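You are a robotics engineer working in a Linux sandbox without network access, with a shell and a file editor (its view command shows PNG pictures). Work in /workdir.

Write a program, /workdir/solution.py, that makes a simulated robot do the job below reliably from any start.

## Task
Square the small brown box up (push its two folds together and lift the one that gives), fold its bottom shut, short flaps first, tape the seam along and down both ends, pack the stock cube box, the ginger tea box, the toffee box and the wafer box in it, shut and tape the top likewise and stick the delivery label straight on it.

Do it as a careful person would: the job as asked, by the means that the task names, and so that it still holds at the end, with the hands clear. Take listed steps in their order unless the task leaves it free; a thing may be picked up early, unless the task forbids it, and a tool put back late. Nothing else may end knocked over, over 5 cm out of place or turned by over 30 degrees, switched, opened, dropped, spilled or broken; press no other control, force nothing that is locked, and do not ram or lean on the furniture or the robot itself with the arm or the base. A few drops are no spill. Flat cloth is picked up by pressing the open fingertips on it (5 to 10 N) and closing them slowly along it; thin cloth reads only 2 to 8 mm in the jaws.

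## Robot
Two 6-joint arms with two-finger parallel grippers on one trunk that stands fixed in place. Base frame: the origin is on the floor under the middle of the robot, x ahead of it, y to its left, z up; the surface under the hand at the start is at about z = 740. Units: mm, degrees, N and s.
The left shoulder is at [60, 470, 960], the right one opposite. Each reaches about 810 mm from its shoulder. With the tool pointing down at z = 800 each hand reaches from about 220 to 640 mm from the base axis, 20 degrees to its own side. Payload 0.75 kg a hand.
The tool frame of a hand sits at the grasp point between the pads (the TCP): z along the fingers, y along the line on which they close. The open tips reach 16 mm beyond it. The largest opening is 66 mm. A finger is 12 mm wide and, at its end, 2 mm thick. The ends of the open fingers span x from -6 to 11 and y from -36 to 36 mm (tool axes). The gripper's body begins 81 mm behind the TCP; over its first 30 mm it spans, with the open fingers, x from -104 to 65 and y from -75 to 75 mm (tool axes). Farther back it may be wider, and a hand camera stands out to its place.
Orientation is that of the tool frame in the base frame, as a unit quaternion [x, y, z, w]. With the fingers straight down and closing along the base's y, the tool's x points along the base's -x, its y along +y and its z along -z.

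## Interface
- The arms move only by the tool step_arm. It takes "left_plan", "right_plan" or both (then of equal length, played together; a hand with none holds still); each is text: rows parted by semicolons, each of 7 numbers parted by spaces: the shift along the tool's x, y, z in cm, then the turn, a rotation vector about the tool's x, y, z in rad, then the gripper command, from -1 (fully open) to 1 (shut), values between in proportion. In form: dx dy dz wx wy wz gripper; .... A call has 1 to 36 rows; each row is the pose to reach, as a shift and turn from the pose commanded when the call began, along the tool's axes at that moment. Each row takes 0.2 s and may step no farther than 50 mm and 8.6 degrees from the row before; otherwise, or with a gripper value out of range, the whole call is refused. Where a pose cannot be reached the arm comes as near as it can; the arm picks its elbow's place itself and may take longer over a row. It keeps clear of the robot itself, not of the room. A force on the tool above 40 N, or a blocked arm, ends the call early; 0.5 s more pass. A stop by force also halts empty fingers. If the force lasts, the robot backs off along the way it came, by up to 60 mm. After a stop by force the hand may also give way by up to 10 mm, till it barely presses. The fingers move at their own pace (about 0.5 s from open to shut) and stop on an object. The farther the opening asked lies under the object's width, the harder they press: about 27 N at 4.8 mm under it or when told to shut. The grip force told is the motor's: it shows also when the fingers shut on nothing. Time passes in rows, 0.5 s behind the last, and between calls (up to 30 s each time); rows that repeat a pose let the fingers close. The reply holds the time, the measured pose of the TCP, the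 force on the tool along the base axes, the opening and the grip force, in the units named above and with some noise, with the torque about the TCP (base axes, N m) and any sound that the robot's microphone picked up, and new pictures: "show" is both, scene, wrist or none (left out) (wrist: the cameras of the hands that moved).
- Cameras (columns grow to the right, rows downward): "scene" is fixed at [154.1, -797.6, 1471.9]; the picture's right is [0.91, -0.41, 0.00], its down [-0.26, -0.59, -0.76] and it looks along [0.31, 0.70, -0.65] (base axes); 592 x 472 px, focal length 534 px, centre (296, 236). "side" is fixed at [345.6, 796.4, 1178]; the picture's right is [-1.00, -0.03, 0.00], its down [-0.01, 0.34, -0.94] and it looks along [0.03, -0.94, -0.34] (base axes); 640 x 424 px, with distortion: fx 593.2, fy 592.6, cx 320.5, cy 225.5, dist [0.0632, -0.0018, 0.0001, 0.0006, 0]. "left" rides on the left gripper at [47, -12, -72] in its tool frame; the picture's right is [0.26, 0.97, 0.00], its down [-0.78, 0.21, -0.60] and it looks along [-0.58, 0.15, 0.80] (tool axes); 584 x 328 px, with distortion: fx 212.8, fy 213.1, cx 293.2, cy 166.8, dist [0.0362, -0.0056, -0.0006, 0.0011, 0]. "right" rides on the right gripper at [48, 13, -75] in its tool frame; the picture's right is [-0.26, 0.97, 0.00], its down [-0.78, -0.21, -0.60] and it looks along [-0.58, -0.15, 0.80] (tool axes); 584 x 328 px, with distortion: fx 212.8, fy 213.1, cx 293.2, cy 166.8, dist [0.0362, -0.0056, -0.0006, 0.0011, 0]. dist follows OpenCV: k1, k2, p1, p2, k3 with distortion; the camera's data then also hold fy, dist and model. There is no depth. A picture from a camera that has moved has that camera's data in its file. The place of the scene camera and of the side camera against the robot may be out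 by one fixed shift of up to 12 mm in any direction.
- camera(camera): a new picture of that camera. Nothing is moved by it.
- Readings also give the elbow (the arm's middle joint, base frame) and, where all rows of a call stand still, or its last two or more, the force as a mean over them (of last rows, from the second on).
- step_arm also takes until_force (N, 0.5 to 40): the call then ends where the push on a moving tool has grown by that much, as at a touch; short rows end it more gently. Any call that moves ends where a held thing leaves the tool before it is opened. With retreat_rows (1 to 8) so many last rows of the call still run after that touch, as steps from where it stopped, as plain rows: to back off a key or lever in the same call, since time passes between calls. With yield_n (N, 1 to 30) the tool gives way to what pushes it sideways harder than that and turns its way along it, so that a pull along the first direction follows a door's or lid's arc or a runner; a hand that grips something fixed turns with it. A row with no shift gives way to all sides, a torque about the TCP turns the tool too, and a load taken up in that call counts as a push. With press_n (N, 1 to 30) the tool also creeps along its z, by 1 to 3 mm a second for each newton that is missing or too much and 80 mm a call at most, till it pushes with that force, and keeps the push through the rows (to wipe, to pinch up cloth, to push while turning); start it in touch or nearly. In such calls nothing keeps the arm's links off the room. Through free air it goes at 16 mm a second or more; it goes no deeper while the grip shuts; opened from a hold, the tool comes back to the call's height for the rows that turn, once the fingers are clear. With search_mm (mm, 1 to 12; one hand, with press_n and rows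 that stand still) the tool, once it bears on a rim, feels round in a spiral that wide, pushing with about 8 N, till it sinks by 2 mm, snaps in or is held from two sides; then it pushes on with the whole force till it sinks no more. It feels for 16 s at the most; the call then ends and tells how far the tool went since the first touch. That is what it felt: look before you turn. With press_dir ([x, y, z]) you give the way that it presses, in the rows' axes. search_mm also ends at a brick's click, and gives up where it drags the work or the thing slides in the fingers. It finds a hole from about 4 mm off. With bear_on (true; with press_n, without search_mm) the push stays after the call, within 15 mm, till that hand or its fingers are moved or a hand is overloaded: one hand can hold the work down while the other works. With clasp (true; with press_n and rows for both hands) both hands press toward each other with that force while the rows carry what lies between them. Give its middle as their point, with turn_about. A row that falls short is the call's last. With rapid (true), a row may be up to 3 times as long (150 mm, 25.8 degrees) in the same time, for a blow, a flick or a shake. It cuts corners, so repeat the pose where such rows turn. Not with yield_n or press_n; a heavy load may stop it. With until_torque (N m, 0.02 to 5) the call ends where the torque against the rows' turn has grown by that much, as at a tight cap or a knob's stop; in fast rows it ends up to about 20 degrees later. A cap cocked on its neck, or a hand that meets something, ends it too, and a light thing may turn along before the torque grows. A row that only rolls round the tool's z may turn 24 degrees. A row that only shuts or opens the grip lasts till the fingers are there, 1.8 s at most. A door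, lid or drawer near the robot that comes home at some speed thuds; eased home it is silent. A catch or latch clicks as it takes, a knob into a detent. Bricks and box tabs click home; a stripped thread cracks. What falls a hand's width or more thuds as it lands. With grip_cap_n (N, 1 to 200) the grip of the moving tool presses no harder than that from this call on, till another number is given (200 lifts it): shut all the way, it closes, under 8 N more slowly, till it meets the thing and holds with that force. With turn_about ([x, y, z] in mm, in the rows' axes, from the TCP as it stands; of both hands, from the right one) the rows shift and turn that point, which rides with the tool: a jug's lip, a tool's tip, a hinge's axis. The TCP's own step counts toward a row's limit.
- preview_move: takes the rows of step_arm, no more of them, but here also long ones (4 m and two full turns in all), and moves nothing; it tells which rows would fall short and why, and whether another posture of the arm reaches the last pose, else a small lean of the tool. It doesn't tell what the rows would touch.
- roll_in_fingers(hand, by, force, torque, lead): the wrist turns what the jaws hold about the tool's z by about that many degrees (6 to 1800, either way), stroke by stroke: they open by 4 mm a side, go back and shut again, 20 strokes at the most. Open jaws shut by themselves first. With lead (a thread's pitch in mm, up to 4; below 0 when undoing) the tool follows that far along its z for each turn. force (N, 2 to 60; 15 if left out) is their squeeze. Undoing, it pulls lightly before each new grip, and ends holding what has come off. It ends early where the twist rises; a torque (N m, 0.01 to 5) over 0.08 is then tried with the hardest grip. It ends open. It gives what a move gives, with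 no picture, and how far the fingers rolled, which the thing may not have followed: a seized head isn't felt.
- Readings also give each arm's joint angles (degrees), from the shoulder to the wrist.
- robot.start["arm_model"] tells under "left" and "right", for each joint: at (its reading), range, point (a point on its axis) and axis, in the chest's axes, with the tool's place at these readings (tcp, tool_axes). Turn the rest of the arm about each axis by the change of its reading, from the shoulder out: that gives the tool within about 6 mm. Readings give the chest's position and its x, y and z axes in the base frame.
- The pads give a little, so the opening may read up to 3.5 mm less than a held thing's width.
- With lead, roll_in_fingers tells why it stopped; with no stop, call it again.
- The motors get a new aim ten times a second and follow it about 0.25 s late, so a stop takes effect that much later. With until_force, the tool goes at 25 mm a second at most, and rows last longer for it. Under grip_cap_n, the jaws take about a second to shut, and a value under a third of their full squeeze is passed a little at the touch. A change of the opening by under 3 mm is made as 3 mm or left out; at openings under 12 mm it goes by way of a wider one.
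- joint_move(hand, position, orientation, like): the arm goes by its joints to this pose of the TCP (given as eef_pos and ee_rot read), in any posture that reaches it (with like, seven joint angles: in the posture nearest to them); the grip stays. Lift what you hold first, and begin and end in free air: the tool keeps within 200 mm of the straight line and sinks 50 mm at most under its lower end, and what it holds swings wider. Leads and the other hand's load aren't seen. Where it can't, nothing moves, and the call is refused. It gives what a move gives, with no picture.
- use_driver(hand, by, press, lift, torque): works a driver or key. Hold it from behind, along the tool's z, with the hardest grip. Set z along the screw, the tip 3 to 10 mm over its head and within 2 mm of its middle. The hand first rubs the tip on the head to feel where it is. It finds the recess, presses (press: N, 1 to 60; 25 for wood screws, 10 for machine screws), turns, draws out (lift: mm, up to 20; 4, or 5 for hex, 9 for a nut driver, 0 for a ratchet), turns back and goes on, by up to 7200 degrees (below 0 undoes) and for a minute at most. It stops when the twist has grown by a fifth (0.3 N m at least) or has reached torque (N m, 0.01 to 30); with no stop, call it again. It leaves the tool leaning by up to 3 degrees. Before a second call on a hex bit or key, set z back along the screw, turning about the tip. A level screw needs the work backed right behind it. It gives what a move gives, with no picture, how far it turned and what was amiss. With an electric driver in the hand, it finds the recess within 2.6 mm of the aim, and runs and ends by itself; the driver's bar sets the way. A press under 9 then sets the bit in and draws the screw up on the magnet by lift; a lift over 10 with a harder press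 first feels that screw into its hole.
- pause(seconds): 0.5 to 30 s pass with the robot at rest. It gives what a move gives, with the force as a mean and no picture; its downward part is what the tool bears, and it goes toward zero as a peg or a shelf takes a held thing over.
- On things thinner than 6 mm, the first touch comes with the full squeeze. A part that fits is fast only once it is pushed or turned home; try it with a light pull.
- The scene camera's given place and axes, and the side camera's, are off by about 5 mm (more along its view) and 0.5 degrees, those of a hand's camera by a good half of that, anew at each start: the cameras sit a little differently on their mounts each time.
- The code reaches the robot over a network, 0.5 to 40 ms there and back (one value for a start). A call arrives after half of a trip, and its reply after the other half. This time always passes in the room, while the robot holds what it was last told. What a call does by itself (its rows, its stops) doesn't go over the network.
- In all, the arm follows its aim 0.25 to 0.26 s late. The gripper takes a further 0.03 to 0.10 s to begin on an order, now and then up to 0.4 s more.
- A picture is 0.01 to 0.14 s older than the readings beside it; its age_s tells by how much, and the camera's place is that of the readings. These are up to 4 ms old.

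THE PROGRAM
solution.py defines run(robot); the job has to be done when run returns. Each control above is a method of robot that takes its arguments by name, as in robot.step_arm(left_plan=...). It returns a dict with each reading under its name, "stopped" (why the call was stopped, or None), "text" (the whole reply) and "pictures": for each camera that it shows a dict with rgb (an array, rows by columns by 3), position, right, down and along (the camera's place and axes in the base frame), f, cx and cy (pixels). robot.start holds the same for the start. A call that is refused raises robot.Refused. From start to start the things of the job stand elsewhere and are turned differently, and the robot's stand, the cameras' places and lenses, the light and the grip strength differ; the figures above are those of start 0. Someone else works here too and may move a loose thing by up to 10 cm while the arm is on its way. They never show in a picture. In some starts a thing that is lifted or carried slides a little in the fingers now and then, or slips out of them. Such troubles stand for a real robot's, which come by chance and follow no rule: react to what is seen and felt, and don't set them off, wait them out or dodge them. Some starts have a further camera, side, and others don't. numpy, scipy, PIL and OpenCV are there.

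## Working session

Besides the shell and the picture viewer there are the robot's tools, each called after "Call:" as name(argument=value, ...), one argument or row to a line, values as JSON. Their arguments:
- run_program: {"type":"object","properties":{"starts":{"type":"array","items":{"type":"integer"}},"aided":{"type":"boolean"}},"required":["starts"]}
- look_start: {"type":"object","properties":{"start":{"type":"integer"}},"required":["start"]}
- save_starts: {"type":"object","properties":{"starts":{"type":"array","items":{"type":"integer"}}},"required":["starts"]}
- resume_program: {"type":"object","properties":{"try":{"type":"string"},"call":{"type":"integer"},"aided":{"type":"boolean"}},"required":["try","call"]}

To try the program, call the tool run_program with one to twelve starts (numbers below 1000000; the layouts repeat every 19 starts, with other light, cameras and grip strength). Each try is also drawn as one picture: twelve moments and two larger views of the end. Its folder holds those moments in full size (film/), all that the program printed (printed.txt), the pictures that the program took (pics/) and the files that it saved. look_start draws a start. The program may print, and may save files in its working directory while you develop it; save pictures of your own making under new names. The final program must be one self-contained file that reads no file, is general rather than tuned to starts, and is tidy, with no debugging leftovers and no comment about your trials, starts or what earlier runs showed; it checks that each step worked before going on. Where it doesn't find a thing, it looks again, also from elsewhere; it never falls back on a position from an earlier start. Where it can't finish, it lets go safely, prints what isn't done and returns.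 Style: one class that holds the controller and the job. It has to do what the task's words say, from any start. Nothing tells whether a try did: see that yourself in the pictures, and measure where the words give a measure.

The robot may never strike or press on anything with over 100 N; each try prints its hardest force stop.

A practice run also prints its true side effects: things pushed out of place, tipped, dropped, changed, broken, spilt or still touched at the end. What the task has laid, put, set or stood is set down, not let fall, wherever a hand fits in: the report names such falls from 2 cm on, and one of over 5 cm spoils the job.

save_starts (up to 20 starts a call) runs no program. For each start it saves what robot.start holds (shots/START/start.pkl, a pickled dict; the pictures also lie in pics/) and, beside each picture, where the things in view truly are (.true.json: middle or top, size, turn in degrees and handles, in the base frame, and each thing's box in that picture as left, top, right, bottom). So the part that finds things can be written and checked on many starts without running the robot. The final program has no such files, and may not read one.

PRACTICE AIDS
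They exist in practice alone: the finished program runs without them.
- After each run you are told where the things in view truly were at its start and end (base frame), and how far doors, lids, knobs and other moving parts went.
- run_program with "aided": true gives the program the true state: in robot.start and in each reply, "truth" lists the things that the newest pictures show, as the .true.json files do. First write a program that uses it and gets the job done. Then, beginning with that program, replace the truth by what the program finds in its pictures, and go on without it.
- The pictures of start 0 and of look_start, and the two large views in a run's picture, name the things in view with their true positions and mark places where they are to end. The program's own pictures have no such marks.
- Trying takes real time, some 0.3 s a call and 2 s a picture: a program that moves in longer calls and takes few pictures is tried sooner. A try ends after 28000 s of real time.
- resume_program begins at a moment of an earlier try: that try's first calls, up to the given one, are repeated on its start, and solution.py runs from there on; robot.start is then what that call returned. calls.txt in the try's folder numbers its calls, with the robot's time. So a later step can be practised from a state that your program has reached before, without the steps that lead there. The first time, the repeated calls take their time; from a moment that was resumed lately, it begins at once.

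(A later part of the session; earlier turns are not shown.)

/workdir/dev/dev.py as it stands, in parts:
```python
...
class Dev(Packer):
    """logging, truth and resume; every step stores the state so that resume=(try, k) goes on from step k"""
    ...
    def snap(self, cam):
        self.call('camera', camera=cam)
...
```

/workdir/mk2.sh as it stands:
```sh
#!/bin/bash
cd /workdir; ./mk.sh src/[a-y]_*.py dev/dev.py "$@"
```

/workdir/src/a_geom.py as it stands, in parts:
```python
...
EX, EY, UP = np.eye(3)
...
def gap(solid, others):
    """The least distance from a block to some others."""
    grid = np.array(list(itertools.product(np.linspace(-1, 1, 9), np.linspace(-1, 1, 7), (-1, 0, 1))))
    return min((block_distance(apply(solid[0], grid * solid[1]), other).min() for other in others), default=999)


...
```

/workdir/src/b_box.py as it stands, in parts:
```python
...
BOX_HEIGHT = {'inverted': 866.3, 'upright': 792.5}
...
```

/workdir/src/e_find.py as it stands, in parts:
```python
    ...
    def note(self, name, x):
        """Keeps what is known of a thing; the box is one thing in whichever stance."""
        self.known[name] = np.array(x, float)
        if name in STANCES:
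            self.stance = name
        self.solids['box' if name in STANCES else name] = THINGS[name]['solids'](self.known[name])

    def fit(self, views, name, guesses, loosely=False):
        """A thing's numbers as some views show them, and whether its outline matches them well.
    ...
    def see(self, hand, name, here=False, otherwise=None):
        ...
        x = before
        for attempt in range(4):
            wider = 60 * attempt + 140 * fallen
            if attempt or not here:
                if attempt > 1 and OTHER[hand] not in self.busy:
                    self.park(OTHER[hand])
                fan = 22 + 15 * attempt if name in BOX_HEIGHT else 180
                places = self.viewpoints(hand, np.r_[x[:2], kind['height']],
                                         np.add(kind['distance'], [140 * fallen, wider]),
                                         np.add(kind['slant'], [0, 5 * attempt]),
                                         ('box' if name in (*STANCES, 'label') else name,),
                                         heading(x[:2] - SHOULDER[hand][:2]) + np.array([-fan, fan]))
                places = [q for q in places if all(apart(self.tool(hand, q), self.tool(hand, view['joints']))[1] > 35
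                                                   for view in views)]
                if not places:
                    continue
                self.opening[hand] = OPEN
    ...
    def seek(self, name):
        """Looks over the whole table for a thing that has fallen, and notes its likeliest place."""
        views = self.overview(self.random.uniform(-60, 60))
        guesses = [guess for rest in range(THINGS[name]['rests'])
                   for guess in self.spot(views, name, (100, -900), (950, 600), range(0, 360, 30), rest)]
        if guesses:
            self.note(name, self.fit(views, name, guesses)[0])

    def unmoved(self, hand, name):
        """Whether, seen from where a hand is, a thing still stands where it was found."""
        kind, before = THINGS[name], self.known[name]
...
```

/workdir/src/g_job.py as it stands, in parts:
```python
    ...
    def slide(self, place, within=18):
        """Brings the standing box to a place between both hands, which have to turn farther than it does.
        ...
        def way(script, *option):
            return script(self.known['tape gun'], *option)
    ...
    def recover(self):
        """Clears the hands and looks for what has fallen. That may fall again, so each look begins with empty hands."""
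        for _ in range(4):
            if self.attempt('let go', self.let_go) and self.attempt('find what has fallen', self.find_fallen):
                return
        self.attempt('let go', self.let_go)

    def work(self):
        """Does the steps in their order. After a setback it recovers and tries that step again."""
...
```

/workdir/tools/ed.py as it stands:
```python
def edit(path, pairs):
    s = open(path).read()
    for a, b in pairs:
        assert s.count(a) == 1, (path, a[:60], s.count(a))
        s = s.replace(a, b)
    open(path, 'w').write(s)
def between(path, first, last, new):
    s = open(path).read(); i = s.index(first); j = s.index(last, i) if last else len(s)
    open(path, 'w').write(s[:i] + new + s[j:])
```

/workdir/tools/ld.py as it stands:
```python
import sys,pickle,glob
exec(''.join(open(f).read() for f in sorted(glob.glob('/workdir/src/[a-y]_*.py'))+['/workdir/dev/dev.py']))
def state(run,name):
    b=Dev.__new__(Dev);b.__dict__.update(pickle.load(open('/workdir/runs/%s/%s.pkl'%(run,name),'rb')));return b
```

```bash
cd /workdir && ./lg 103_start249 500 600 | cut -c1-200; ls runs/103_start249/*.pk | tr '\n' ' '; cat tools/gsee.py
```

```text
501 let_go/jaws:2324 R [452 -566 1028] e[0 0 0] F[-1 0 0] g0
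fit 506 see/fit:1302 [ 744.1 -500.9 189.3 3. ] hits [0] of [0] doubt 40.0
fit 508 see/fit:1302 [ 694.4 -338.8 293. 1. ] hits [1 0] of [1 0] doubt 39.9
fit 511 see/fit:1302 [ 402.2 -151.7 66.8 1. ] hits [0 1] of [0 2] doubt 37.5
515 seek/overview:1348 L [299 109 1112] e[-1 0 2] F[-4 6 -4] R [302 -351 1109] e[2 0 -1] F[4 2 2]
518 seek/overview:1348 L [340 109 1111] e[0 0 1] F[5 -6 4] R [340 -351 1112] e[0 0 2] F[4 1 3]
fit 520 seek/fit:1317 [ 475.4 -151.5 207.2 3. ] hits [0 1 5 11] of [5 9 49 38] doubt 1.4
TROUBLE 520 find what has fallen RuntimeError('the tape gun is not to be seen') ['find_fallen:1939', 'find_gun:2048', 'see:2463', 'see:1309']
MARK T521 call 521
fit 525 see/fit:1302 [ 428.1 -170.2 200.8 3. ] hits [11] of [53] doubt 1.0
530 seek/overview:1348 L [299 177 1111] e[-1 0 1] F[-3 4 -3] R [299 -284 1111] e[-1 0 1] F[0 0 -3]
533 seek/overview:1348 L [341 175 1112] e[1 -1 2] F[3 -4 4] R [340 -283 1109] e[0 0 -1] F[3 3 3]
fit 535 seek/fit:1317 [ 479.4 -164.3 213. 3. ] hits [0 6 7 11] of [0 30 52 37] doubt 1.0
TROUBLE 535 find what has fallen RuntimeError('the tape gun is not to be seen') ['find_fallen:1939', 'find_gun:2048', 'see:2463', 'see:1309']
MARK T536 call 536
fit 540 see/fit:1302 [ 389.5 -143. 536. 1. ] hits [5] of [53] doubt 40.0
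545 seek/overview:1348 L [299 187 1110] e[-1 0 0] F[-2 4 -3] R [300 -274 1109] e[0 -1 -1] F[1 0 -2]
548 seek/overview:1348 L [340 186 1113] e[0 -1 3] F[4 -4 3] R [340 -274 1110] e[0 -1 0] F[4 3 3]
fit 550 seek/fit:1317 [ 472.7 -168.3 214.7 3. ] hits [0 8 7 10] of [0 30 61 41] doubt 1.5
TROUBLE 550 find what has fallen RuntimeError('the tape gun is not to be seen') ['find_fallen:1939', 'find_gun:2048', 'see:2463', 'see:1309']
MARK T551 call 551
fit 555 see/fit:1302 [ 383. -152.3 360.4 2. ] hits [7] of [61] doubt 1.5
560 seek/overview:1348 L [299 72 1113] e[-1 1 3] F[-5 8 -5] R [302 -389 1111] e[2 0 1] F[2 0 -1]
563 seek/overview:1348 L [340 71 1111] e[0 0 1] F[5 -7 5] R [341 -388 1110] e[1 1 0] F[5 1 2]
fit 565 seek/fit:1317 [ 449.9 -147.1 187.4 3. ] hits [0 0 5 10] of [11 2 38 48] doubt 1.4
TROUBLE 565 find what has fallen RuntimeError('the tape gun is not to be seen') ['find_fallen:1939', 'find_gun:2048', 'see:2463', 'see:1309']
MARK T566 call 566
runs/103_start249/506.pk runs/103_start249/508.pk runs/103_start249/511.pk runs/103_start249/516.pk runs/103_start249/517.pk runs/103_start249/519.pk runs/103_start249/520.pk runs/103_start249/521.pk runs/103_start249/525.pk runs/103_start249/531.pk runs/103_start249/532.pk runs/103_start249/534.pk runs/103_start249/535.pk runs/103_start249/536.pk runs/103_start249/540.pk runs/103_start249/546.pk runs/103_start249/547.pk runs/103_start249/549.pk runs/103_start249/550.pk runs/103_start249/551.pk runs/103_start249/555.pk runs/103_start249/561.pk runs/103_start249/562.pk runs/103_start249/564.pk runs/103_start249/565.pk runs/103_start249/566.pk runs/103_start249/569.pk # gsee.py run call...: finds the gun in these pictures, as if it had fallen
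exec(open('/workdir/tools/ld.py').read())
def loadview(f):
    d=pickle.load(open(f,'rb'))
    class R: start=pickle.load(open('/workdir/shots/0/start.pkl','rb'))
    b=Packer(R); b.offset,b.base,b.mount,b.cast=d['offset'],d['base'],d['mount'],d['cast']
    r=dict(b.reading)
    for h in SIDE: r[h+'_joint angles']=np.insert(np.degrees(d['q'][h]),2,0); r[h+'_width']=d['width'][h]
    r['pictures']={d['cam']:d['p']}; b.reading=r; b.call=lambda *a,**k:r
    return b,b.picture(d['cam']),d
if __name__=='__main__':
    ims=[]
    for f in sys.argv[1:]:
        b,v,d=loadview('/workdir/runs/%s.pk'%f); t0=time.process_time()
        g=[g for rest in range(4) for g in b.spot([v],'tape gun',(100,-900),(850,-100),np.arange(0,360,20),rest)]
        if not g: print(f,'no guess'); continue
        x,sure=b.fit([v],'tape gun',g); t=[t for t in d['truth'] if t['name']==GUN]
        m=THINGS['tape gun']['model']; r=b.refine([v],m,x,np.array(THINGS['tape gun']['spread']))
        print(f,len(g),fmt(x),sure,r[1],r[2],'cover',[int(b.cover([v],m(b.search([v],m,[a for a in g if a[3]==k],[20,20,10,0])))) for k in range(4)],'true',[(fmt(a['centre']),a['yaw'],a['tilt']) for a in t],'cpu %.1f'%(time.process_time()-t0))
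        im=np.clip(np.exp(v['logs'])-12,0,255).astype(np.uint8); px,gr=b.drawn([v],m(x))
        for look in gr:
            for rows in gr[look]: cv2.polylines(im,[cv2.convexHull(px[0][rows].astype(np.int32))],True,(0,255,0),1)
        pal=np.random.default_rng(3).integers(0,255,(20,3)).astype(np.uint8)
        for n,c in dict(red=(255,0,0),tape=(160,90,0),card=(220,180,120),grey=(128,128,128),dark=(30,30,30),table=(90,110,160),white=(255,255,255),hidden=(80,0,80)).items(): pal[COLOURS.index(n)]=c
        ims.append(np.hstack([im,pal[v['colours']]]))
    cv2.imwrite('/workdir/view/a.png',np.vstack(ims)[...,::-1])
```

```bash
cd /workdir && python3 - <<'E'
exec(open('/workdir/tools/ed.py').read())
edit('/workdir/src/e_find.py',[
("[140 * fallen, wider]),","[140 * (fallen and not attempt), wider]),"),
])
E
cat > exp/k1.py <<'E'
def run(robot):
    b = Dev(robot, resume=('102_start253', 'T584'), last=9)
    b.recover()
    b.snap('scene')
E
./mk2.sh exp/k1.py
```

```text
(no output)
```

Call:
resume_program(
  try="102_start253",
  call=584,
  aided=true,
)

```text
start 253: the program ran to its end; ended at 1710 s after 56 calls; force stops 0; side effects: none; picture: runs/104_start253/film.png
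truly, at the start (base frame, mm): small brown box middle [356.0, -196.0, 742.0], turned -115.0 degrees; stock cube box middle [252.0, 14.0, 755.0], turned 0.0 degrees; small brown box inside top [316.0, -177.0, 818.0], turned -115.0 degrees; ginger tea box middle [346.0, 242.0, 760.0], turned 15.0 degrees; toffee box middle [355.0, -10.0, 756.0], turned -8.0 degrees; wafer box middle [325.0, 135.0, 759.0], turned 126.0 degrees; delivery label middle [493.0, 44.0, 815.0], turned -73.0 degrees; small brown box back wall middle [293.0, -332.0, 751.0], turned to 178.0 degrees (shut 90.0, open 0.0); small brown box left wall middle [371.0, -164.0, 748.0], turned to 2.0 degrees (shut 90.0, open 0.0); small brown box back top flap middle [374.0, -370.0, 751.0], turned to 0.0 degrees (shut 90.0, open 0.0); small brown box back bottom flap middle [213.0, -295.0, 751.0], turned to 0.0 degrees (shut 90.0, open 0.0); small brown box left bottom flap middle [294.0, -128.0, 748.0], turned to 0.0 degrees (shut 90.0, open 0.0); small brown box right wall middle [278.0, -364.0, 744.0], turned to 2.0 degrees (shut 90.0, open 0.0); small brown box front top flap middle [437.0, -234.0, 742.0], turned to 0.0 degrees (shut 90.0, open 0.0); small brown box front bottom flap middle [276.0, -159.0, 742.0], turned to 0.0 degrees (shut 90.0, open 0.0); small brown box left top flap middle [448.0, -200.0, 748.0], turned to 0.0 degrees (shut 90.0, open 0.0)
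truly, at the end (base frame, mm): small brown box middle [385.0, -52.0, 792.0], turned -35.0 degrees; stock cube box middle [326.0, -51.0, 762.0], turned -35.0 degrees; small brown box inside top [341.0, -115.0, 748.0], turned -35.0 degrees; ginger tea box middle [404.0, -112.0, 767.0], turned 146.0 degrees; toffee box middle [279.0, -125.0, 763.0], turned -37.0 degrees; wafer box middle [360.0, -180.0, 766.0], turned 143.0 degrees; delivery label middle [493.0, 44.0, 815.0], turned -73.0 degrees; red tape gun middle [392.0, -574.0, 769.0], turned 29.0 degrees; small brown box back wall middle [297.0, -178.0, 792.0], turned to 90.3 degrees (shut 90.0, open 0.0); small brown box right wall middle [432.0, -179.0, 792.0], turned to 89.7 degrees (shut 90.0, open 0.0)
truly, parts that move: small brown box back wall turns from 90 (shut) to 0 (open) degrees: 178 at the start, 86.2 to 178 on the way, 90.3 at the end; small brown box left wall turns from 90 (shut) to 0 (open) degrees: 2 at the start, 2 to 93.8 on the way, 89.7 at the end; small brown box back top flap turns from 90 (shut) to 0 (open) degrees: 0 at the start, -23.6 to 90.3 on the way, 90.3 at the end; small brown box back bottom flap turns from 90 (shut) to 0 (open) degrees: 0 at the start, -10.2 to 90.3 on the way, 90 at the end; small brown box left bottom flap turns from 90 (shut) to 0 (open) degrees: 0 at the start, 0 to 115.4 on the way, 89.7 at the end; small brown box right wall turns from 90 (shut) to 0 (open) degrees: 2 at the start, 2 to 93.8 on the way, 89.7 at the end; small brown box front top flap turns from 90 (shut) to 0 (open) degrees: 0 at the start, -20.2 to 90.3 on the way, 90.3 at the end; small brown box front bottom flap turns from 90 (shut) to 0 (open) degrees: 0 at the start, -1.5 to 90.3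 on the way, 90 at the end
```

```bash
cd /workdir; ./lg 104_start253 584 700 | cut -c1-190; grep -n "def seek" src/e_find.py; python3 - <<'E'
exec(open('/workdir/tools/ld.py').read())
b=state('102_start253','mT584'); print(b.gun_home)
E
```

```text
585 let_go/jaws:2324 R [471 -630 955] e[0 0 1] F[0 0 0] g0
586 go_to_any/travel:1084 L [299 449 1090] e[-1 -1 0] F[2 0 1] w65.8 red t [688 -391 768] y-3 t174
fit 590 see/fit:1302 [ 550.6 -1030. -65.6 0. ] hits [0] of [0] doubt 40.0
591 go_to_any/travel:1084 R [416 -597 1025] e[-1 1 0] F[-3 3 -2] red t [686 -388 767] y-3 t176
fit 592 see/fit:1302 [ 430.6 -1045. -110.6 0. ] hits [0 0] of [1 0] doubt 40.0
fit 595 see/fit:1302 [ 751.7 -453.4 177.3 1. ] hits [0 9] of [0 33] doubt 7.9
596 go_to_any/travel:1084 L [298 449 1091] e[-2 -1 1] F[2 -1 0] w65.8 red t [686 -385 768] y-4 t174
598 camera red t [686 -385 767] y-4 t176
fit 598 see/fit:1302 [ 690.7 -388. 5.8 1. ] hits [51 14] of [78 38] doubt 1.1
SAW tape gun [691 -388 6 1] error [5 -3 10]
599 reach/travel:1098 R [580 -382 880] e[1 -1 4] F[1 0 1] w43.9 red t [686 -383 767] y-4 t174
fit 600 see/fit:1302 [ 694. -383.9 -3.1 1. ] hits [57] of [79] doubt 0.9
SAW tape gun [694 -384 -3 1] error [8 -1 1]
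601 reach/travel:1098 R [585 -361 879] e[0 -1 3] F[-5 -2 0] w43.9 red t [685 -384 767] y-5 t176
602 draw/take:1433 R [587 -359 813] e[1 1 5] F[1 1 2] w43.9 red t [686 -382 767] y-5 t175
603 take/settle:1434 R [585 -359 807] e[0 1 -1] F[1 1 2] w43.9 leafl [775 -131 873] y-90 t0
fit 604 take/unmoved:1435 [ 705.5 -387.1 -5.9 1. ] hits [39] of [73] doubt 0.5
605 draw/take:1442 R [584 -359 875] e[-1 1 -1] F[-1 0 -3] w43.9
fit 607 see/fit:1302 [ 700.6 -387.5 -6.1 1. ] hits [33] of [52] doubt 0.7
SAW tape gun [701 -387 -6 1] error [16 -4 -1]
609 draw/take:1433 R [576 -354 812] e[2 2 4] F[1 1 2] w43.9
610 take/settle:1434 R [572 -354 806] e[-2 1 -2] F[2 0 2] w43.9
fit 611 take/unmoved:1435 [ 704.5 -383.3 -4.5 1. ] hits [56] of [67] doubt 0.5
612 draw/take:1436 R [572 -354 766] e[-1 1 0] F[1 0 1] w43.9
613 take/jaws:1437 R [569 -355 763] e[-4 1 -3] F[-3 0 1] w21.9 g13
614 fetch_gun/draw:1474 R [573 -357 1014] e[0 -1 -2] F[-9 -3 -6] w21.9 red t [608 -379 889] y-7 t111 leafl [760 -120 873] y-95 t0
615 fetch_gun/draw:1474 R [559 -431 1042] e[2 2 -8] F[10 2 -1] w21.9 red t [528 -439 908] y-100 t93
616 fetch_gun/draw:1474 R [546 -496 1033] e[2 -1 -10] F[5 0 -2] w21.9 red t [551 -475 899] y9 t81
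617 fetch_gun/draw:1474 R [359 -529 933] e[0 -1 1] F[-1 2 3] w22.8 red t [446 -503 845] y4 t36
618 fetch_gun/draw:1474 R [289 -541 771] e[4 -1 2] F[1 0 14] w21.9 red t [397 -504 773] y9 t6
620 put/settle:1451 R [289 -541 770] e[3 -1 1] F[4 2 14] w21.9
621 put_back/put:1452 R [289 -541 770] e[3 -1 1] F[4 1 14] w21.9
622 put/jaws:1454 R [284 -541 766] e[-1 -1 -3] F[1 0 1] w43.9 g0 red t [396 -505 769] y10 t0
623 put_back/put:1455 R [284 -540 877] e[-1 0 -2] F[1 0 -3] w43.9
fit 624 see/fit:1302 [ 404.5 -503.9 10. 0. ] hits [74] of [97] doubt 0.5
SAW tape gun [404 -504 10 0] error [8 1 0]
fit 626 see/fit:1302 [ 406. -504.8 9.7 0. ] hits [71] of [85] doubt 0.3
SAW tape gun [406 -505 10 0] error [10 0 0]
628 draw/take:1433 R [366 -531 812] e[1 0 3] F[2 0 2] w43.9
629 take/settle:1434 R [365 -530 808] e[0 0 -1] F[1 0 2] w43.9
fit 630 take/unmoved:1435 [ 403.9 -504.1 9.9 0. ] hits [58] of [114] doubt 0.2
631 draw/take:1436 R [365 -530 767] e[1 0 0] F[1 -1 2] w43.9
632 take/jaws:1437 R [365 -530 767] e[1 0 0] F[0 -2 5] w21.8 g33
633 fetch_gun/draw:1474 R [372 -609 766] e[0 3 -1] F[-4 2 0] w21.8 red t [392 -572 769] y29 t0
634 reach/travel:1098 R [371 -610 766] e[-1 1 -1] F[-3 3 -1] w21.8 red t [392 -574 769] y29 t0
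635 put/settle:1451 R [371 -610 766] e[-1 1 -1] F[-4 2 -2] w21.8
636 put_back/put:1452 R [371 -610 766] e[-1 1 -1] F[-3 3 -1] w21.8
637 put/jaws:1454 R [371 -612 766] e[-1 0 -1] F[-2 1 0] w43.7 g0
638 put_back/put:1455 R [372 -612 874] e[0 -1 -3] F[0 1 -3] w43.7
fit 639 see/fit:1302 [ 401.5 -573.6 28.7 0. ] hits [67] of [88] doubt 0.4
SAW tape gun [402 -574 29 0] error [10 0 0]
68:    def seek(self, name):
[ 403.4 -574.4   28.1    0. ]
```

```bash
cd /workdir && python3 - <<'E'
exec(open('/workdir/tools/ed.py').read())
edit('/workdir/src/e_find.py',[
("""        \"\"\"Looks over the whole table for a thing that has fallen, and notes its likeliest place.\"\"\"
""","""        \"\"\"Looks over the whole table for a fallen thing's likeliest place. If it leans on the box, that makes way.\"\"\"
"""),
("""            self.note(name, self.fit(views, name, guesses)[0])
""","""            self.note(name, self.fit(views, name, guesses)[0])
            if self.stance in BOX_HEIGHT and min(gap(solid, self.solids['box']) for solid in self.solids[name]) < 15:
                self.slide(self.filling)
"""),
])
E
cat > exp/k1.py <<'E'
def run(robot):
    b = Dev(robot, resume=('102_start249', 'T500'))
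    b.work()
E
./mk2.sh exp/k1.py
```

```text
(no output)
```

Call:
resume_program(
  try="102_start249",
  call=500,
  aided=true,
)

```text
start 249: the program ran to its end; ended at 1769 s after 209 calls; force stops 0; side effects: none; picture: runs/105_start249/film.png
truly, at the start (base frame, mm): small brown box middle [386.0, -202.0, 742.0], turned -112.0 degrees; stock cube box middle [398.0, -23.0, 755.0], turned -160.0 degrees; small brown box inside top [344.0, -186.0, 818.0], turned -112.0 degrees; ginger tea box middle [384.0, 144.0, 760.0], turned -175.0 degrees; toffee box middle [347.0, 271.0, 756.0], turned 96.0 degrees; wafer box middle [610.0, -57.0, 759.0], turned -71.0 degrees; delivery label middle [572.0, 94.0, 815.0], turned -84.0 degrees; small brown box back wall middle [330.0, -341.0, 751.0], turned to 178.0 degrees (shut 90.0, open 0.0); small brown box left wall middle [399.0, -170.0, 748.0], turned to 2.0 degrees (shut 90.0, open 0.0); small brown box back top flap middle [412.0, -374.0, 751.0], turned to 0.0 degrees (shut 90.0, open 0.0); small brown box front top flap middle [468.0, -235.0, 742.0], turned to 0.0 degrees (shut 90.0, open 0.0); small brown box left top flap middle [478.0, -201.0, 748.0], turned to 0.0 degrees (shut 90.0, open 0.0); small brown box back bottom flap middle [247.0, -308.0, 751.0], turned to 0.0 degrees (shut 90.0, open 0.0); small brown box right wall middle [317.0, -374.0, 744.0], turned to 2.0 degrees (shut 90.0, open 0.0); small brown box front bottom flap middle [303.0, -169.0, 742.0], turned to 0.0 degrees (shut 90.0, open 0.0); small brown box left bottom flap middle [320.0, -138.0, 748.0], turned to 0.0 degrees (shut 90.0, open 0.0)
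truly, at the end (base frame, mm): small brown box middle [355.0, -37.0, 792.0], turned -33.0 degrees; delivery label middle [328.0, -76.0, 845.0], turned -124.0 degrees; red tape gun middle [406.0, -594.0, 769.0], turned 5.0 degrees; small brown box back top flap middle [293.0, -134.0, 843.0], turned to 90.3 degrees (shut 90.0, open 0.0); small brown box right top flap middle [375.0, -141.0, 839.0], turned to 90.0 degrees (shut 90.0, open 0.0); small brown box back wall middle [272.0, -166.0, 792.0], turned to 90.3 degrees (shut 90.0, open 0.0); small brown box right wall middle [407.0, -162.0, 792.0], turned to 89.7 degrees (shut 90.0, open 0.0)
truly, parts that move: small brown box back wall turns from 90 (shut) to 0 (open) degrees: 178 at the start, 90.2 to 178 on the way, 90.3 at the end; small brown box left wall turns from 90 (shut) to 0 (open) degrees: 2 at the start, 2 to 89.8 on the way, 89.7 at the end; small brown box back top flap turns from 90 (shut) to 0 (open) degrees: 0 at the start, 0 to 90.3 on the way, 90.3 at the end; small brown box front top flap turns from 90 (shut) to 0 (open) degrees: 0 at the start, 0 to 90.3 on the way, 90.3 at the end; small brown box left top flap turns from 90 (shut) to 0 (open) degrees: 0 at the start, 0 to 90 on the way, 90 at the end; small brown box back bottom flap turns from 90 (shut) to 0 (open) degrees: 0 at the start, 0 to 0 on the way, 0 at the end; small brown box right wall turns from 90 (shut) to 0 (open) degrees: 2 at the start, 2 to 89.8 on the way, 89.7 at the end; small brown box front bottom flap turns from 90 (shut) to 0 (open) degrees: 0 at the start, 0 to 90 on the way, 90 at the end
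Could not find what has fallen: the tape gun is not to be seen.
Could not find what has fallen: the tape gun is not to be seen.
Could not find what has fallen: the tape gun is not to be seen.
Could not find what has fallen: the tape gun is not to be seen.
Could not shut and tape the top: the right hand cannot get at its work.
The box is packed, taped and labelled.
```

```bash
cd /workdir && ./lg 105_start249 500 670 | grep -v "overview\|MARK" | cut -c1-210
```

```text
501 let_go/jaws:2326 R [452 -566 1028] e[0 0 0] F[-1 0 0] g0
fit 506 see/fit:1302 [ 745.7 -513.4 176.8 3. ] hits [0] of [1] doubt 40.0
fit 508 see/fit:1302 [ 742. -528.7 166.8 3. ] hits [0 0] of [1 0] doubt 40.0
fit 511 see/fit:1302 [ 235. -616.4 -19.4 0. ] hits [0 0] of [6 19] doubt 40.0
fit 514 see/fit:1302 [390.7 -49.7 -20.6 1. ] hits [0 12] of [0 27] doubt 1.7
fit 522 seek/fit:1317 [ 475.6 -151.7 207.2 3. ] hits [0 3 6 11] of [6 10 49 39] doubt 1.7
525 slide/clasp:1808 L [366 9 841] e[0 0 3] F[-4 3 2] R [255 -158 843] e[1 0 2] F[-2 -3 2]
526 clasp/settle:1809 L [366 8 836] e[0 -1 -2] F[-5 2 2] R [255 -157 841] e[0 0 0] F[-2 -2 2]
527 slide/clasp:1810 L [364 2 836] e[4 3 -3] F[-2 6 1] R [258 -150 838] e[-3 -3 -3] F[-5 -7 1] small [388 -38 792] y-34 t90
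528 slide/clasp:1811 L [310 -120 870] e[0 -1 2] F[2 -5 -3] R [310 -348 870] e[0 0 -1] F[-1 1 -3] small [302 -159 792] y-1 t90 red t [483 -184 812] y51 t90
529 slide/clasp:1811 L [309 -110 899] e[-1 0 1] F[2 -6 -2] R [309 -357 901] e[-1 1 0] F[0 0 -3]
fit 531 see/fit:1302 [ 303. -231.2 -0.3 -1. 89.8 89.3 90.2 92. ] hits [93] of [110] doubt 1.4
SAW upright [303 -231 0 -1 90 89 90 92] error [2 5 1]
TROUBLE 531 find what has fallen RuntimeError('the tape gun is not to be seen') ['find_fallen:1941', 'find_gun:2050', 'see:2465', 'see:1309']
fit 536 see/fit:1302 [ 418.3 -256.8 566.9 2. ] hits [7] of [65] doubt 2.5
fit 538 see/fit:1302 [ 409. -237. 199.6 0. ] hits [2 6] of [63 88] doubt 0.7
fit 541 see/fit:1302 [ 412.6 -208.1 247.7 2. ] hits [5 9] of [78 85] doubt 1.0
fit 544 see/fit:1302 [ 403.1 -255.8 251.5 2. ] hits [3 7] of [95 98] doubt 0.8
fit 552 seek/fit:1317 [ 485.8 -188. 57.9 3. ] hits [0 12 20 17] of [1 37 67 51] doubt 1.0
TROUBLE 552 find what has fallen RuntimeError('the tape gun is not to be seen') ['find_fallen:1941', 'find_gun:2050', 'see:2465', 'see:1309']
fit 557 see/fit:1302 [ 254. -221.4 349.1 2. ] hits [0] of [37] doubt 40.0
fit 567 seek/fit:1317 [ 486.3 -189.2 58.6 3. ] hits [0 13 14 18] of [1 42 65 52] doubt 1.1
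TROUBLE 567 find what has fallen RuntimeError('the tape gun is not to be seen') ['find_fallen:1941', 'find_gun:2050', 'see:2465', 'see:1309']
fit 572 see/fit:1302 [ 502.2 -164.3 56.6 3. ] hits [26] of [57] doubt 1.0
fit 574 see/fit:1302 [ 481.1 -190.6 54.6 3. ] hits [19 34] of [67 79] doubt 0.7
fit 577 see/fit:1302 [ 480.8 -190.3 53.7 3. ] hits [30 29] of [78 71] doubt 0.7
fit 580 see/fit:1302 [ 412.7 -227.8 210. 3. ] hits [5 1] of [51 41] doubt 1.5
fit 588 seek/fit:1317 [ 487.6 -192.9 61.6 3. ] hits [0 14 15 18] of [0 46 58 54] doubt 1.2
TROUBLE 588 find what has fallen RuntimeError('the tape gun is not to be seen') ['find_fallen:1941', 'find_gun:2050', 'see:2465', 'see:1309']
fit 593 see/fit:1302 [ 309. -230.3 0. -0.9 89.8 90.1 90.2 92. ] hits [97] of [120] doubt 0.7
SAW upright [309 -230 0 -1 90 90 90 92] error [8 6 1]
TAPED 1 False
603 slide/clasp:1808 L [279 -128 841] e[0 1 2] F[-2 5 1] R [279 -329 843] e[0 0 2] F[2 -1 2]
604 clasp/settle:1809 L [279 -129 838] e[0 0 0] F[-2 4 2] R [279 -329 841] e[0 0 0] F[1 -1 3]
605 slide/clasp:1810 L [281 -137 831] e[2 4 -7] F[-2 15 2] R [281 -322 839] e[2 -5 -2] F[2 -12 2] small [301 -156 792] y-1 t90
606 slide/clasp:1811 L [398 -10 892] e[-1 1 0] F[-1 0 -2] R [263 -213 894] e[0 0 -1] F[2 2 -2] small [355 -39 792] y-33 t90 red t [445 -231 789] y50 t90
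607 slide/clasp:1811 L [399 -9 898] e[-1 0 -1] F[-1 1 -2] R [262 -216 900] e[1 -1 -1] F[2 0 -2]
fit 609 see/fit:1302 [318.1 -98.1 -32.6 -0.9 89.8 50. 90.2 49.5] hits [33] of [80] doubt 0.8
fit 611 see/fit:1302 [318.5 -98.3 -32.7 -1. 89.8 51.1 90. 50.4] hits [33 49] of [80 109] doubt 0.4
fit 615 see/fit:1302 [317.3 -97.5 -32.6 -0.6 89.5 122. 86.1 81.1] hits [121 114] of [155 127] doubt 0.3
SAW upright [317 -98 -33 -1 90 122 86 81] error [4 6 0]
617 shut/fold:1951 R [312 -203 932] e[0 1 3] F[0 1 2]
618 shut/fold:1952 R [347 -148 860] e[1 2 6] F[1 1 6]
620 seal/shut:2014 L [305 -81 859] e[4 -8 38] F[-2 3 21]
621 seal/shut:2015 R [313 -201 954] e[-1 0 -1] F[3 4 0]
fit 623 seal/shut/<genexpr>/see/fit:1302 [ 317. -100.9 -31.3 0.5 89.6 89.6 89.9 88.6] hits [106] of [123] doubt 0.5
SAW upright [317 -101 -31 1 90 90 90 89] error [3 2 2]
fit 625 see/fit:1302 [ 438.7 -238.3 51.5 3. ] hits [20] of [39] doubt 6.3
fit 627 see/fit:1302 [ 448.9 -226.9 51.2 3. ] hits [24 59] of [39 76] doubt 0.5
SAW tape gun [449 -227 51 3] error [4 4 1]
629 rake_gun/drag:1486 R [485 -204 867] e[1 0 4] F[1 1 2]
630 drag/bear:1111 R [486 -204 863] e[1 0 4] F[2 2 1]
631 drag/bear:1111 R [486 -203 862] e[1 1 5] F[-1 -1 4]
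632 drag/bear:1111 R [486 -203 862] e[1 1 8] F[0 2 12]
633 rake_gun/drag:1487 R [551 -259 902] e[0 -1 -2] F[0 0 -2] red t [500 -285 769] y35 t0
fit 635 see/fit:1302 [ 504.1 -281.1 35.1 0. ] hits [66] of [68] doubt 0.5
SAW tape gun [504 -281 35 0] error [4 4 0]
fit 637 see/fit:1302 [ 502.5 -280.3 35.4 0. ] hits [71] of [90] doubt 0.3
SAW tape gun [503 -280 35 0] error [3 5 0]
639 draw/take:1435 R [477 -322 813] e[1 -1 4] F[1 0 2] w44.0
640 take/settle:1436 R [477 -322 809] e[1 -1 0] F[2 0 2] w44.0
fit 641 take/unmoved:1437 [ 500.2 -281.5 35.6 0. ] hits [94] of [116] doubt 0.2
642 draw/take:1438 R [477 -320 767] e[0 1 0] F[1 0 2] w44.0
643 take/jaws:1439 R [476 -321 767] e[0 0 0] F[-1 -1 4] w21.8 g24
644 fetch_gun/draw:1476 R [388 -552 767] e[2 1 0] F[4 1 -1] w21.8 red t [424 -528 769] y12 t0
645 fetch_gun/draw:1476 R [364 -610 768] e[1 0 1] F[-2 1 -3] w21.8 red t [403 -591 769] y6 t0
647 put/settle:1453 R [364 -611 768] e[1 -1 1] F[-3 1 -4] w21.8
648 put_back/put:1454 R [364 -611 768] e[1 -1 1] F[-1 2 -4] w21.8
649 put/jaws:1456 R [365 -612 769] e[2 -2 2] F[-2 1 -1] w43.7 g0 red t [403 -593 769] y6 t0
650 put_back/put:1457 R [363 -611 876] e[0 -1 -1] F[0 0 -3] w43.7
fit 651 see/fit:1302 [ 406.9 -589.2 5.4 0. ] hits [73] of [88] doubt 0.4
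SAW tape gun [407 -589 5 0] error [4 4 -1]
fit 653 see/fit:1302 [ 408.8 -589.6 5.7 0. ] hits [130] of [135] doubt 0.1
SAW tape gun [409 -590 6 0] error [6 3 0]
655 take_gun/take:1435 R [370 -612 811] e[1 -1 3] F[0 0 3] w43.7
656 take/settle:1436 R [370 -612 807] e[1 -1 -1] F[1 0 2] w43.7
fit 657 take/unmoved:1437 [ 409.4 -590.1 5.8 0. ] hits [167] of [193] doubt 0.1
658 take_gun/take:1438 R [368 -612 765] e[-1 -1 -1] F[0 -1 2] w43.7
659 take/jaws:1439 R [367 -612 764] e[-2 -1 -1] F[-1 -1 5] w21.9 g24
660 tape/take_gun:2114 R [363 -673 856] e[-1 0 -1] F[0 1 -6] w21.9 red t [403 -678 863] y-3 t73
661 tape/take_gun:2114 R [363 -673 884] e[-1 0 -3] F[-1 0 -8] w21.9 red t [403 -678 891] y-2 t78
TROUBLE 661 shut and tape the top RuntimeError('the right hand cannot get at its work') ['seal:2225', 'tape:2161', 'take_gun:2115', 'reach:1095']
663 let_go:2332 L [300 -43 932] e[-1 -1 1] F[4 -5 -1]
665 put_back/put:1452 R [365 -598 768] e[1 -1 2] F[1 0 -1] w21.9 red t [406 -594 771] y-15 t1
666 put/settle:1453 R [365 -596 766] e[1 1 1] F[-1 0 1] w21.9
667 put_back/put:1454 R [370 -612 766] e[1 -1 0] F[-2 2 0] w21.9 red t [406 -594 770] y5 t1
668 put/jaws:1456 R [370 -612 766] e[1 0 0] F[-3 1 2] w43.8 g0
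669 put_back/put:1457 R [369 -612 875] e[-1 0 -1] F[0 -1 -4] w43.8
```

```bash
cd /workdir && python3 - <<'E'
exec(open('/workdir/tools/ed.py').read())
edit('/workdir/src/e_find.py',[
("""        \"\"\"Looks over the whole table for a fallen thing's likeliest place. If it leans on the box, that makes way.\"\"\"
""","""        \"\"\"Notes a fallen thing's likeliest place on the whole table. The box makes way if the gun may lean on it.\"\"\"
"""),
("""            if self.stance in BOX_HEIGHT and min(gap(solid, self.solids['box']) for solid in self.solids[name]) < 15:
                self.slide(self.filling)
""","""            if name == 'tape gun' and min(gap(solid, self.solids['box']) for solid in self.solids[name]) < 15:
                self.slide(self.bench + 50 * EY)
"""),
])
E
./mk2.sh exp/k1.py; grep "^MARK\|^TROUBLE" runs/102_start248/log.txt | cut -c1-260; grep "^TROUBLE" runs/102_start25[23]/log.txt runs/101_*/log.txt | cut -c1-260 | grep -v fallen
```

```text
MARK 0 call 0 t=0
MARK 1 call 47 t=136
MARK 2 call 75 t=205
MARK 3 call 85 t=237
TROUBLE 175 shut and tape its bottom RuntimeError('the tape gun keeps slipping') ['seal:2212', 'tape:2152']
MARK T176 call 176 t=528
TROUBLE 255 shut and tape its bottom RuntimeError('the tape was not cut') ['seal:2212', 'tape:2174']
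MARK T256 call 256 t=786
MARK 4 call 342 t=1030
MARK 5 call 364 t=1106
MARK 6 call 391 t=1178
MARK 7 call 428 t=1257
MARK 8 call 466 t=1349
MARK 9 call 503 t=1438
MARK 10 call 661 t=1928
MARK 11 call 693 t=2007
MARK 12 call 695 t=2016
runs/102_start252/log.txt:TROUBLE 235 pack 1 of the goods RuntimeError('the right hand cannot get at its work') ['pack:1890', 'lift_goods:1485', 'take:1414', 'plan:1410', 'reach:1095']
runs/102_start253/log.txt:TROUBLE 75 square the box RuntimeError('a move was stopped in row 7 (left hand): the held thing left the tool; the commanded pose is now the measured one') ['square:1728', 'lay_out:1721', 'make_room:1711', 'cleared:1701', '<genexpr>:1
runs/102_start253/log.txt:TROUBLE 210 shut and tape its bottom RuntimeError('a move is out of reach') ['seal:2212', 'tape:2165', 'roll:2110', 'move:1051']
runs/102_start253/log.txt:TROUBLE 583 shut and tape the top RuntimeError('a move was stopped in row 31 (right hand): the held thing left the tool; the commanded pose is now the measured one') ['seal:2212', 'tape:2172', 'put_back:1455', 'put:1436', 'reach:1098'
runs/101_start241/log.txt:TROUBLE 157 shut and tape its bottom RuntimeError('the long flaps are not down') ['seal:2210', 'shut:2006']
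runs/101_start241/log.txt:TROUBLE 249 turn it over RuntimeError('the right arm could not follow') ['turn_over:1774', 'together:1568', 'reach:1097', 'travel:1077', 'travel:1077', 'travel:1076']
runs/101_start241/log.txt:TROUBLE 356 pack 3 of the goods RuntimeError('the right hand cannot get at its work') ['pack:1889', 'lift_goods:1484', 'take:1420', 'plan:1409', 'reach:1094']
runs/101_start241/log.txt:TROUBLE 545 shut and tape the top RuntimeError('the tape has gaps') ['seal:2213']
runs/101_start243/log.txt:TROUBLE 282 pack 2 of the goods RuntimeError('a move was stopped in row 7 (left hand): the held thing left the tool; the commanded pose is now the measured one') ['pack:1888', 'next_goods:1871', 'shift_goods:1550', 'lift_goods:1488', 
```

Call:
resume_program(
  try="102_start249",
  call=500,
  aided=true,
)

```text
start 249: the program ran to its end; ended at 2390 s after 633 calls; force stops 0; side effects: none; picture: runs/106_start249/film.png
truly, at the start (base frame, mm): small brown box middle [386.0, -202.0, 742.0], turned -112.0 degrees; stock cube box middle [398.0, -23.0, 755.0], turned -160.0 degrees; small brown box inside top [344.0, -186.0, 818.0], turned -112.0 degrees; ginger tea box middle [384.0, 144.0, 760.0], turned -175.0 degrees; toffee box middle [347.0, 271.0, 756.0], turned 96.0 degrees; wafer box middle [610.0, -57.0, 759.0], turned -71.0 degrees; delivery label middle [572.0, 94.0, 815.0], turned -84.0 degrees; small brown box back wall middle [330.0, -341.0, 751.0], turned to 178.0 degrees (shut 90.0, open 0.0); small brown box left wall middle [399.0, -170.0, 748.0], turned to 2.0 degrees (shut 90.0, open 0.0); small brown box back top flap middle [412.0, -374.0, 751.0], turned to 0.0 degrees (shut 90.0, open 0.0); small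 brown box front top flap middle [468.0, -235.0, 742.0], turned to 0.0 degrees (shut 90.0, open 0.0); small brown box left top flap middle [478.0, -201.0, 748.0], turned to 0.0 degrees (shut 90.0, open 0.0); small brown box back bottom flap middle [247.0, -308.0, 751.0], turned to 0.0 degrees (shut 90.0, open 0.0); small brown box right wall middle [317.0, -374.0, 744.0], turned to 2.0 degrees (shut 90.0, open 0.0); small brown box front bottom flap middle [303.0, -169.0, 742.0], turned to 0.0 degrees (shut 90.0, open 0.0); small brown box left bottom flap middle [320.0, -138.0, 748.0], turned to 0.0 degrees (shut 90.0, open 0.0)
truly, at the end (base frame, mm): small brown box middle [399.0, -18.0, 792.0], turned -35.0 degrees; delivery label middle [374.0, -58.0, 846.0], turned -124.0 degrees; small brown box back top flap middle [333.0, -113.0, 843.0], turned to 90.2 degrees (shut 90.0, open 0.0); small brown box back wall middle [311.0, -144.0, 792.0], turned to 90.2 degrees (shut 90.0, open 0.0); small brown box right top flap middle [415.0, -123.0, 839.0], turned to 89.9 degrees (shut 90.0, open 0.0)
truly, parts that move: small brown box back wall turns from 90 (shut) to 0 (open) degrees: 178 at the start, 90.2 to 178 on the way, 90.2 at the end; small brown box left wall turns from 90 (shut) to 0 (open) degrees: 2 at the start, 2 to 89.8 on the way, 89.8 at the end; small brown box back top flap turns from 90 (shut) to 0 (open) degrees: 0 at the start, 0 to 90.3 on the way, 90.2 at the end; small brown box front top flap turns from 90 (shut) to 0 (open) degrees: 0 at the start, 0 to 90.3 on the way, 90.2 at the end; small brown box left top flap turns from 90 (shut) to 0 (open) degrees: 0 at the start, 0 to 90 on the way, 89.9 at the end; small brown box back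 bottom flap turns from 90 (shut) to 0 (open) degrees: 0 at the start, 0 to 0 on the way, 0 at the end; small brown box right wall turns from 90 (shut) to 0 (open) degrees: 2 at the start, 2 to 89.8 on the way, 89.8 at the end; small brown box front bottom flap turns from 90 (shut) to 0 (open) degrees: 0 at the start, 0 to 90 on the way, 90 at the end
Could not find what has fallen: the tape gun is not to be seen.
Could not find what has fallen: the tape gun is not to be seen.
Could not find what has fallen: the tape gun is not to be seen.
Could not find what has fallen: the tape gun is not to be seen.
Could not put the tape gun back: the tape gun is not to be seen.
Could not find what has fallen: the tape gun is not to be seen.
Could not find what has fallen: the tape gun is not to be seen.
Could not find what has fallen: the tape gun is not to be seen.
Could not find what has fallen: the tape gun is not to be seen.
Could not put the tape gun back: the tape gun is not to be seen.
Could not find what has fallen: the tape gun is not to be seen.
Could not find what has fallen: the tape gun is not to be seen.
Could not find what has fallen: the tape gun is not to be seen.
Could not find what has fallen: the tape gun is not to be seen.
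Could not put the tape gun back: the tape gun is not to be seen.
Could not find what has fallen: the tape gun is not to be seen.
Could not find what has fallen: the tape gun is not to be seen.
Could not find what has fallen: the tape gun is not to be seen.
Could not find what has fallen: the tape gun is not to be seen.
Could not put the tape gun back: the tape gun is not to be seen.
Could not find what has fallen: the tape gun is not to be seen.
Could not find what has fallen: the tape gun is not to be seen.
Could not find what has fallen: the tape gun is not to be seen.
Could not find what has fallen: the tape gun is not to be seen.
Could not put the tape gun back: the tape gun is not to be seen.
Could not find what has fallen: the tape gun is not to be seen.
Could not find what has fallen: the tape gun is not to be seen.
Could not find what has fallen: the tape gun is not to be seen.
Could not find what has fallen: the tape gun is not to be seen.
Not done: put the tape gun back, clear the hands.
```

```bash
cd /workdir && ./lg 106_start249 515 600 | grep -v "overview\|MARK\|TROUBLE" | cut -c1-190; grep -c . runs/106_start249/log.txt; ./lg 106_start249 500 1200 | grep "seek/fit" | cut -c20-120 | tail -8; ls runs/106_start249/*.pk | head -30 | tr '\n' ' ' | sed 's/runs.106_start249.//g'
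```

```text
fit 522 seek/fit:1317 [ 475.6 -151.8 208.4 3. ] hits [0 2 6 11] of [7 9 48 39] doubt 1.2
525 slide/clasp:1808 L [391 -7 841] e[0 1 3] F[-6 4 0] R [279 -175 842] e[0 -1 1] F[-1 -2 2]
526 clasp/settle:1809 L [390 -9 838] e[-1 -1 0] F[-6 4 2] R [280 -174 842] e[1 0 1] F[-1 -3 2]
527 slide/clasp:1810 L [389 -15 838] e[5 3 0] F[-3 8 2] R [283 -167 837] e[-3 -3 -4] F[-5 -8 1] small [388 -38 792] y-34 t90 red t [483 -169 814] y32 t90
528 slide/clasp:1811 L [400 41 898] e[0 0 0] F[0 0 -3] R [260 -164 901] e[-2 1 -1] F[2 4 -3] small [399 -20 792] y-35 t90
fit 530 see/fit:1302 [359.2 -76.4 -34.3 -0.8 89.7 88. 89.7 91.7] hits [133] of [152] doubt 0.3
SAW upright [359 -76 -34 -1 90 88 90 92] error [3 7 1]
fit 535 see/fit:1302 [ 516.1 -143.8 389.7 3. ] hits [22] of [60] doubt 0.9
fit 537 see/fit:1302 [ 483.5 -166.6 387.9 2. ] hits [18 10] of [69 63] doubt 3.2
fit 540 see/fit:1302 [ 404. -160.8 391.9 2. ] hits [4 7] of [37 46] doubt 1.0
fit 549 seek/fit:1317 [ 475.7 -159.1 209.7 3. ] hits [0 7 6 13] of [1 23 54 37] doubt 1.2
fit 554 see/fit:1302 [ 510.4 -152.4 396.5 3. ] hits [20] of [49] doubt 1.1
fit 556 see/fit:1302 [ 453.3 -134.9 494.5 3. ] hits [8 4] of [45 46] doubt 2.3
fit 559 see/fit:1302 [ 405.9 -134.9 367.6 2. ] hits [0 19] of [36 78] doubt 1.0
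fit 568 seek/fit:1317 [ 475.8 -162.5 214.4 3. ] hits [0 9 5 14] of [0 30 58 35] doubt 1.0
fit 573 see/fit:1302 [ 514.7 -149.9 394.7 3. ] hits [19] of [55] doubt 1.0
fit 575 see/fit:1302 [ 472.6 -170.8 389.1 2. ] hits [14 26] of [59 81] doubt 0.6
fit 578 see/fit:1302 [ 475.2 -175. 394.7 2. ] hits [34 21] of [80 74] doubt 0.6
fit 581 see/fit:1302 [ 416.8 -153.2 381.7 2. ] hits [5 12] of [52 51] doubt 5.1
fit 589 seek/fit:1317 [ 475.8 -160.8 211.5 3. ] hits [0 8 5 13] of [1 25 56 35] doubt 1.2
fit 594 see/fit:1302 [358.7 -76.2 -34.2 -0.3 89.6 87. 89.3 91.7] hits [119] of [142] doubt 0.4
SAW upright [359 -76 -34 0 90 87 89 92] error [3 7 1]
TAPED 1 True
TAPED 0 True
584
17 [ 521.6 -138. 215.3 2. ] hits [0 2 5 5] of [2 2 48 22] doubt 2.0
317 [ 478.7 -227.1 59.6 0. ] hits [8 0 15 4] of [25 42 67 66] doubt 1.6
317 [ 463.1 -177.1 211.1 3. ] hits [0 10 5 15] of [18 32 72 43] doubt 0.9
317 [ 487.8 -247.2 54.9 0. ] hits [17 1 7 2] of [35 48 53 68] doubt 1.8
317 [ 541.5 -127.1 213.5 3. ] hits [0 4 6 4] of [0 7 37 13] doubt 2.6
317 [ 481.1 -232. 60.3 0. ] hits [11 1 11 2] of [29 44 59 65] doubt 1.6
317 [ 477.7 -164. 222.8 3. ] hits [0 0 7 8] of [2 5 57 41] doubt 1.3
317 [ 480.9 -228.7 60.4 0. ] hits [9 1 12 4] of [27 44 64 65] doubt 1.9
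1000.pk 1004.pk 1005.pk 1007.pk 1008.pk 1009.pk 1013.pk 1016.pk 1019.pk 1023.pk 1024.pk 1026.pk 1027.pk 1028.pk 1032.pk 1034.pk 1037.pk 1040.pk 1044.pk 1045.pk 1047.pk 1048.pk 1049.pk 1053.pk 1055.pk 1058.pk 1061.pk 1065.pk 1066.pk 1068.pk 
```

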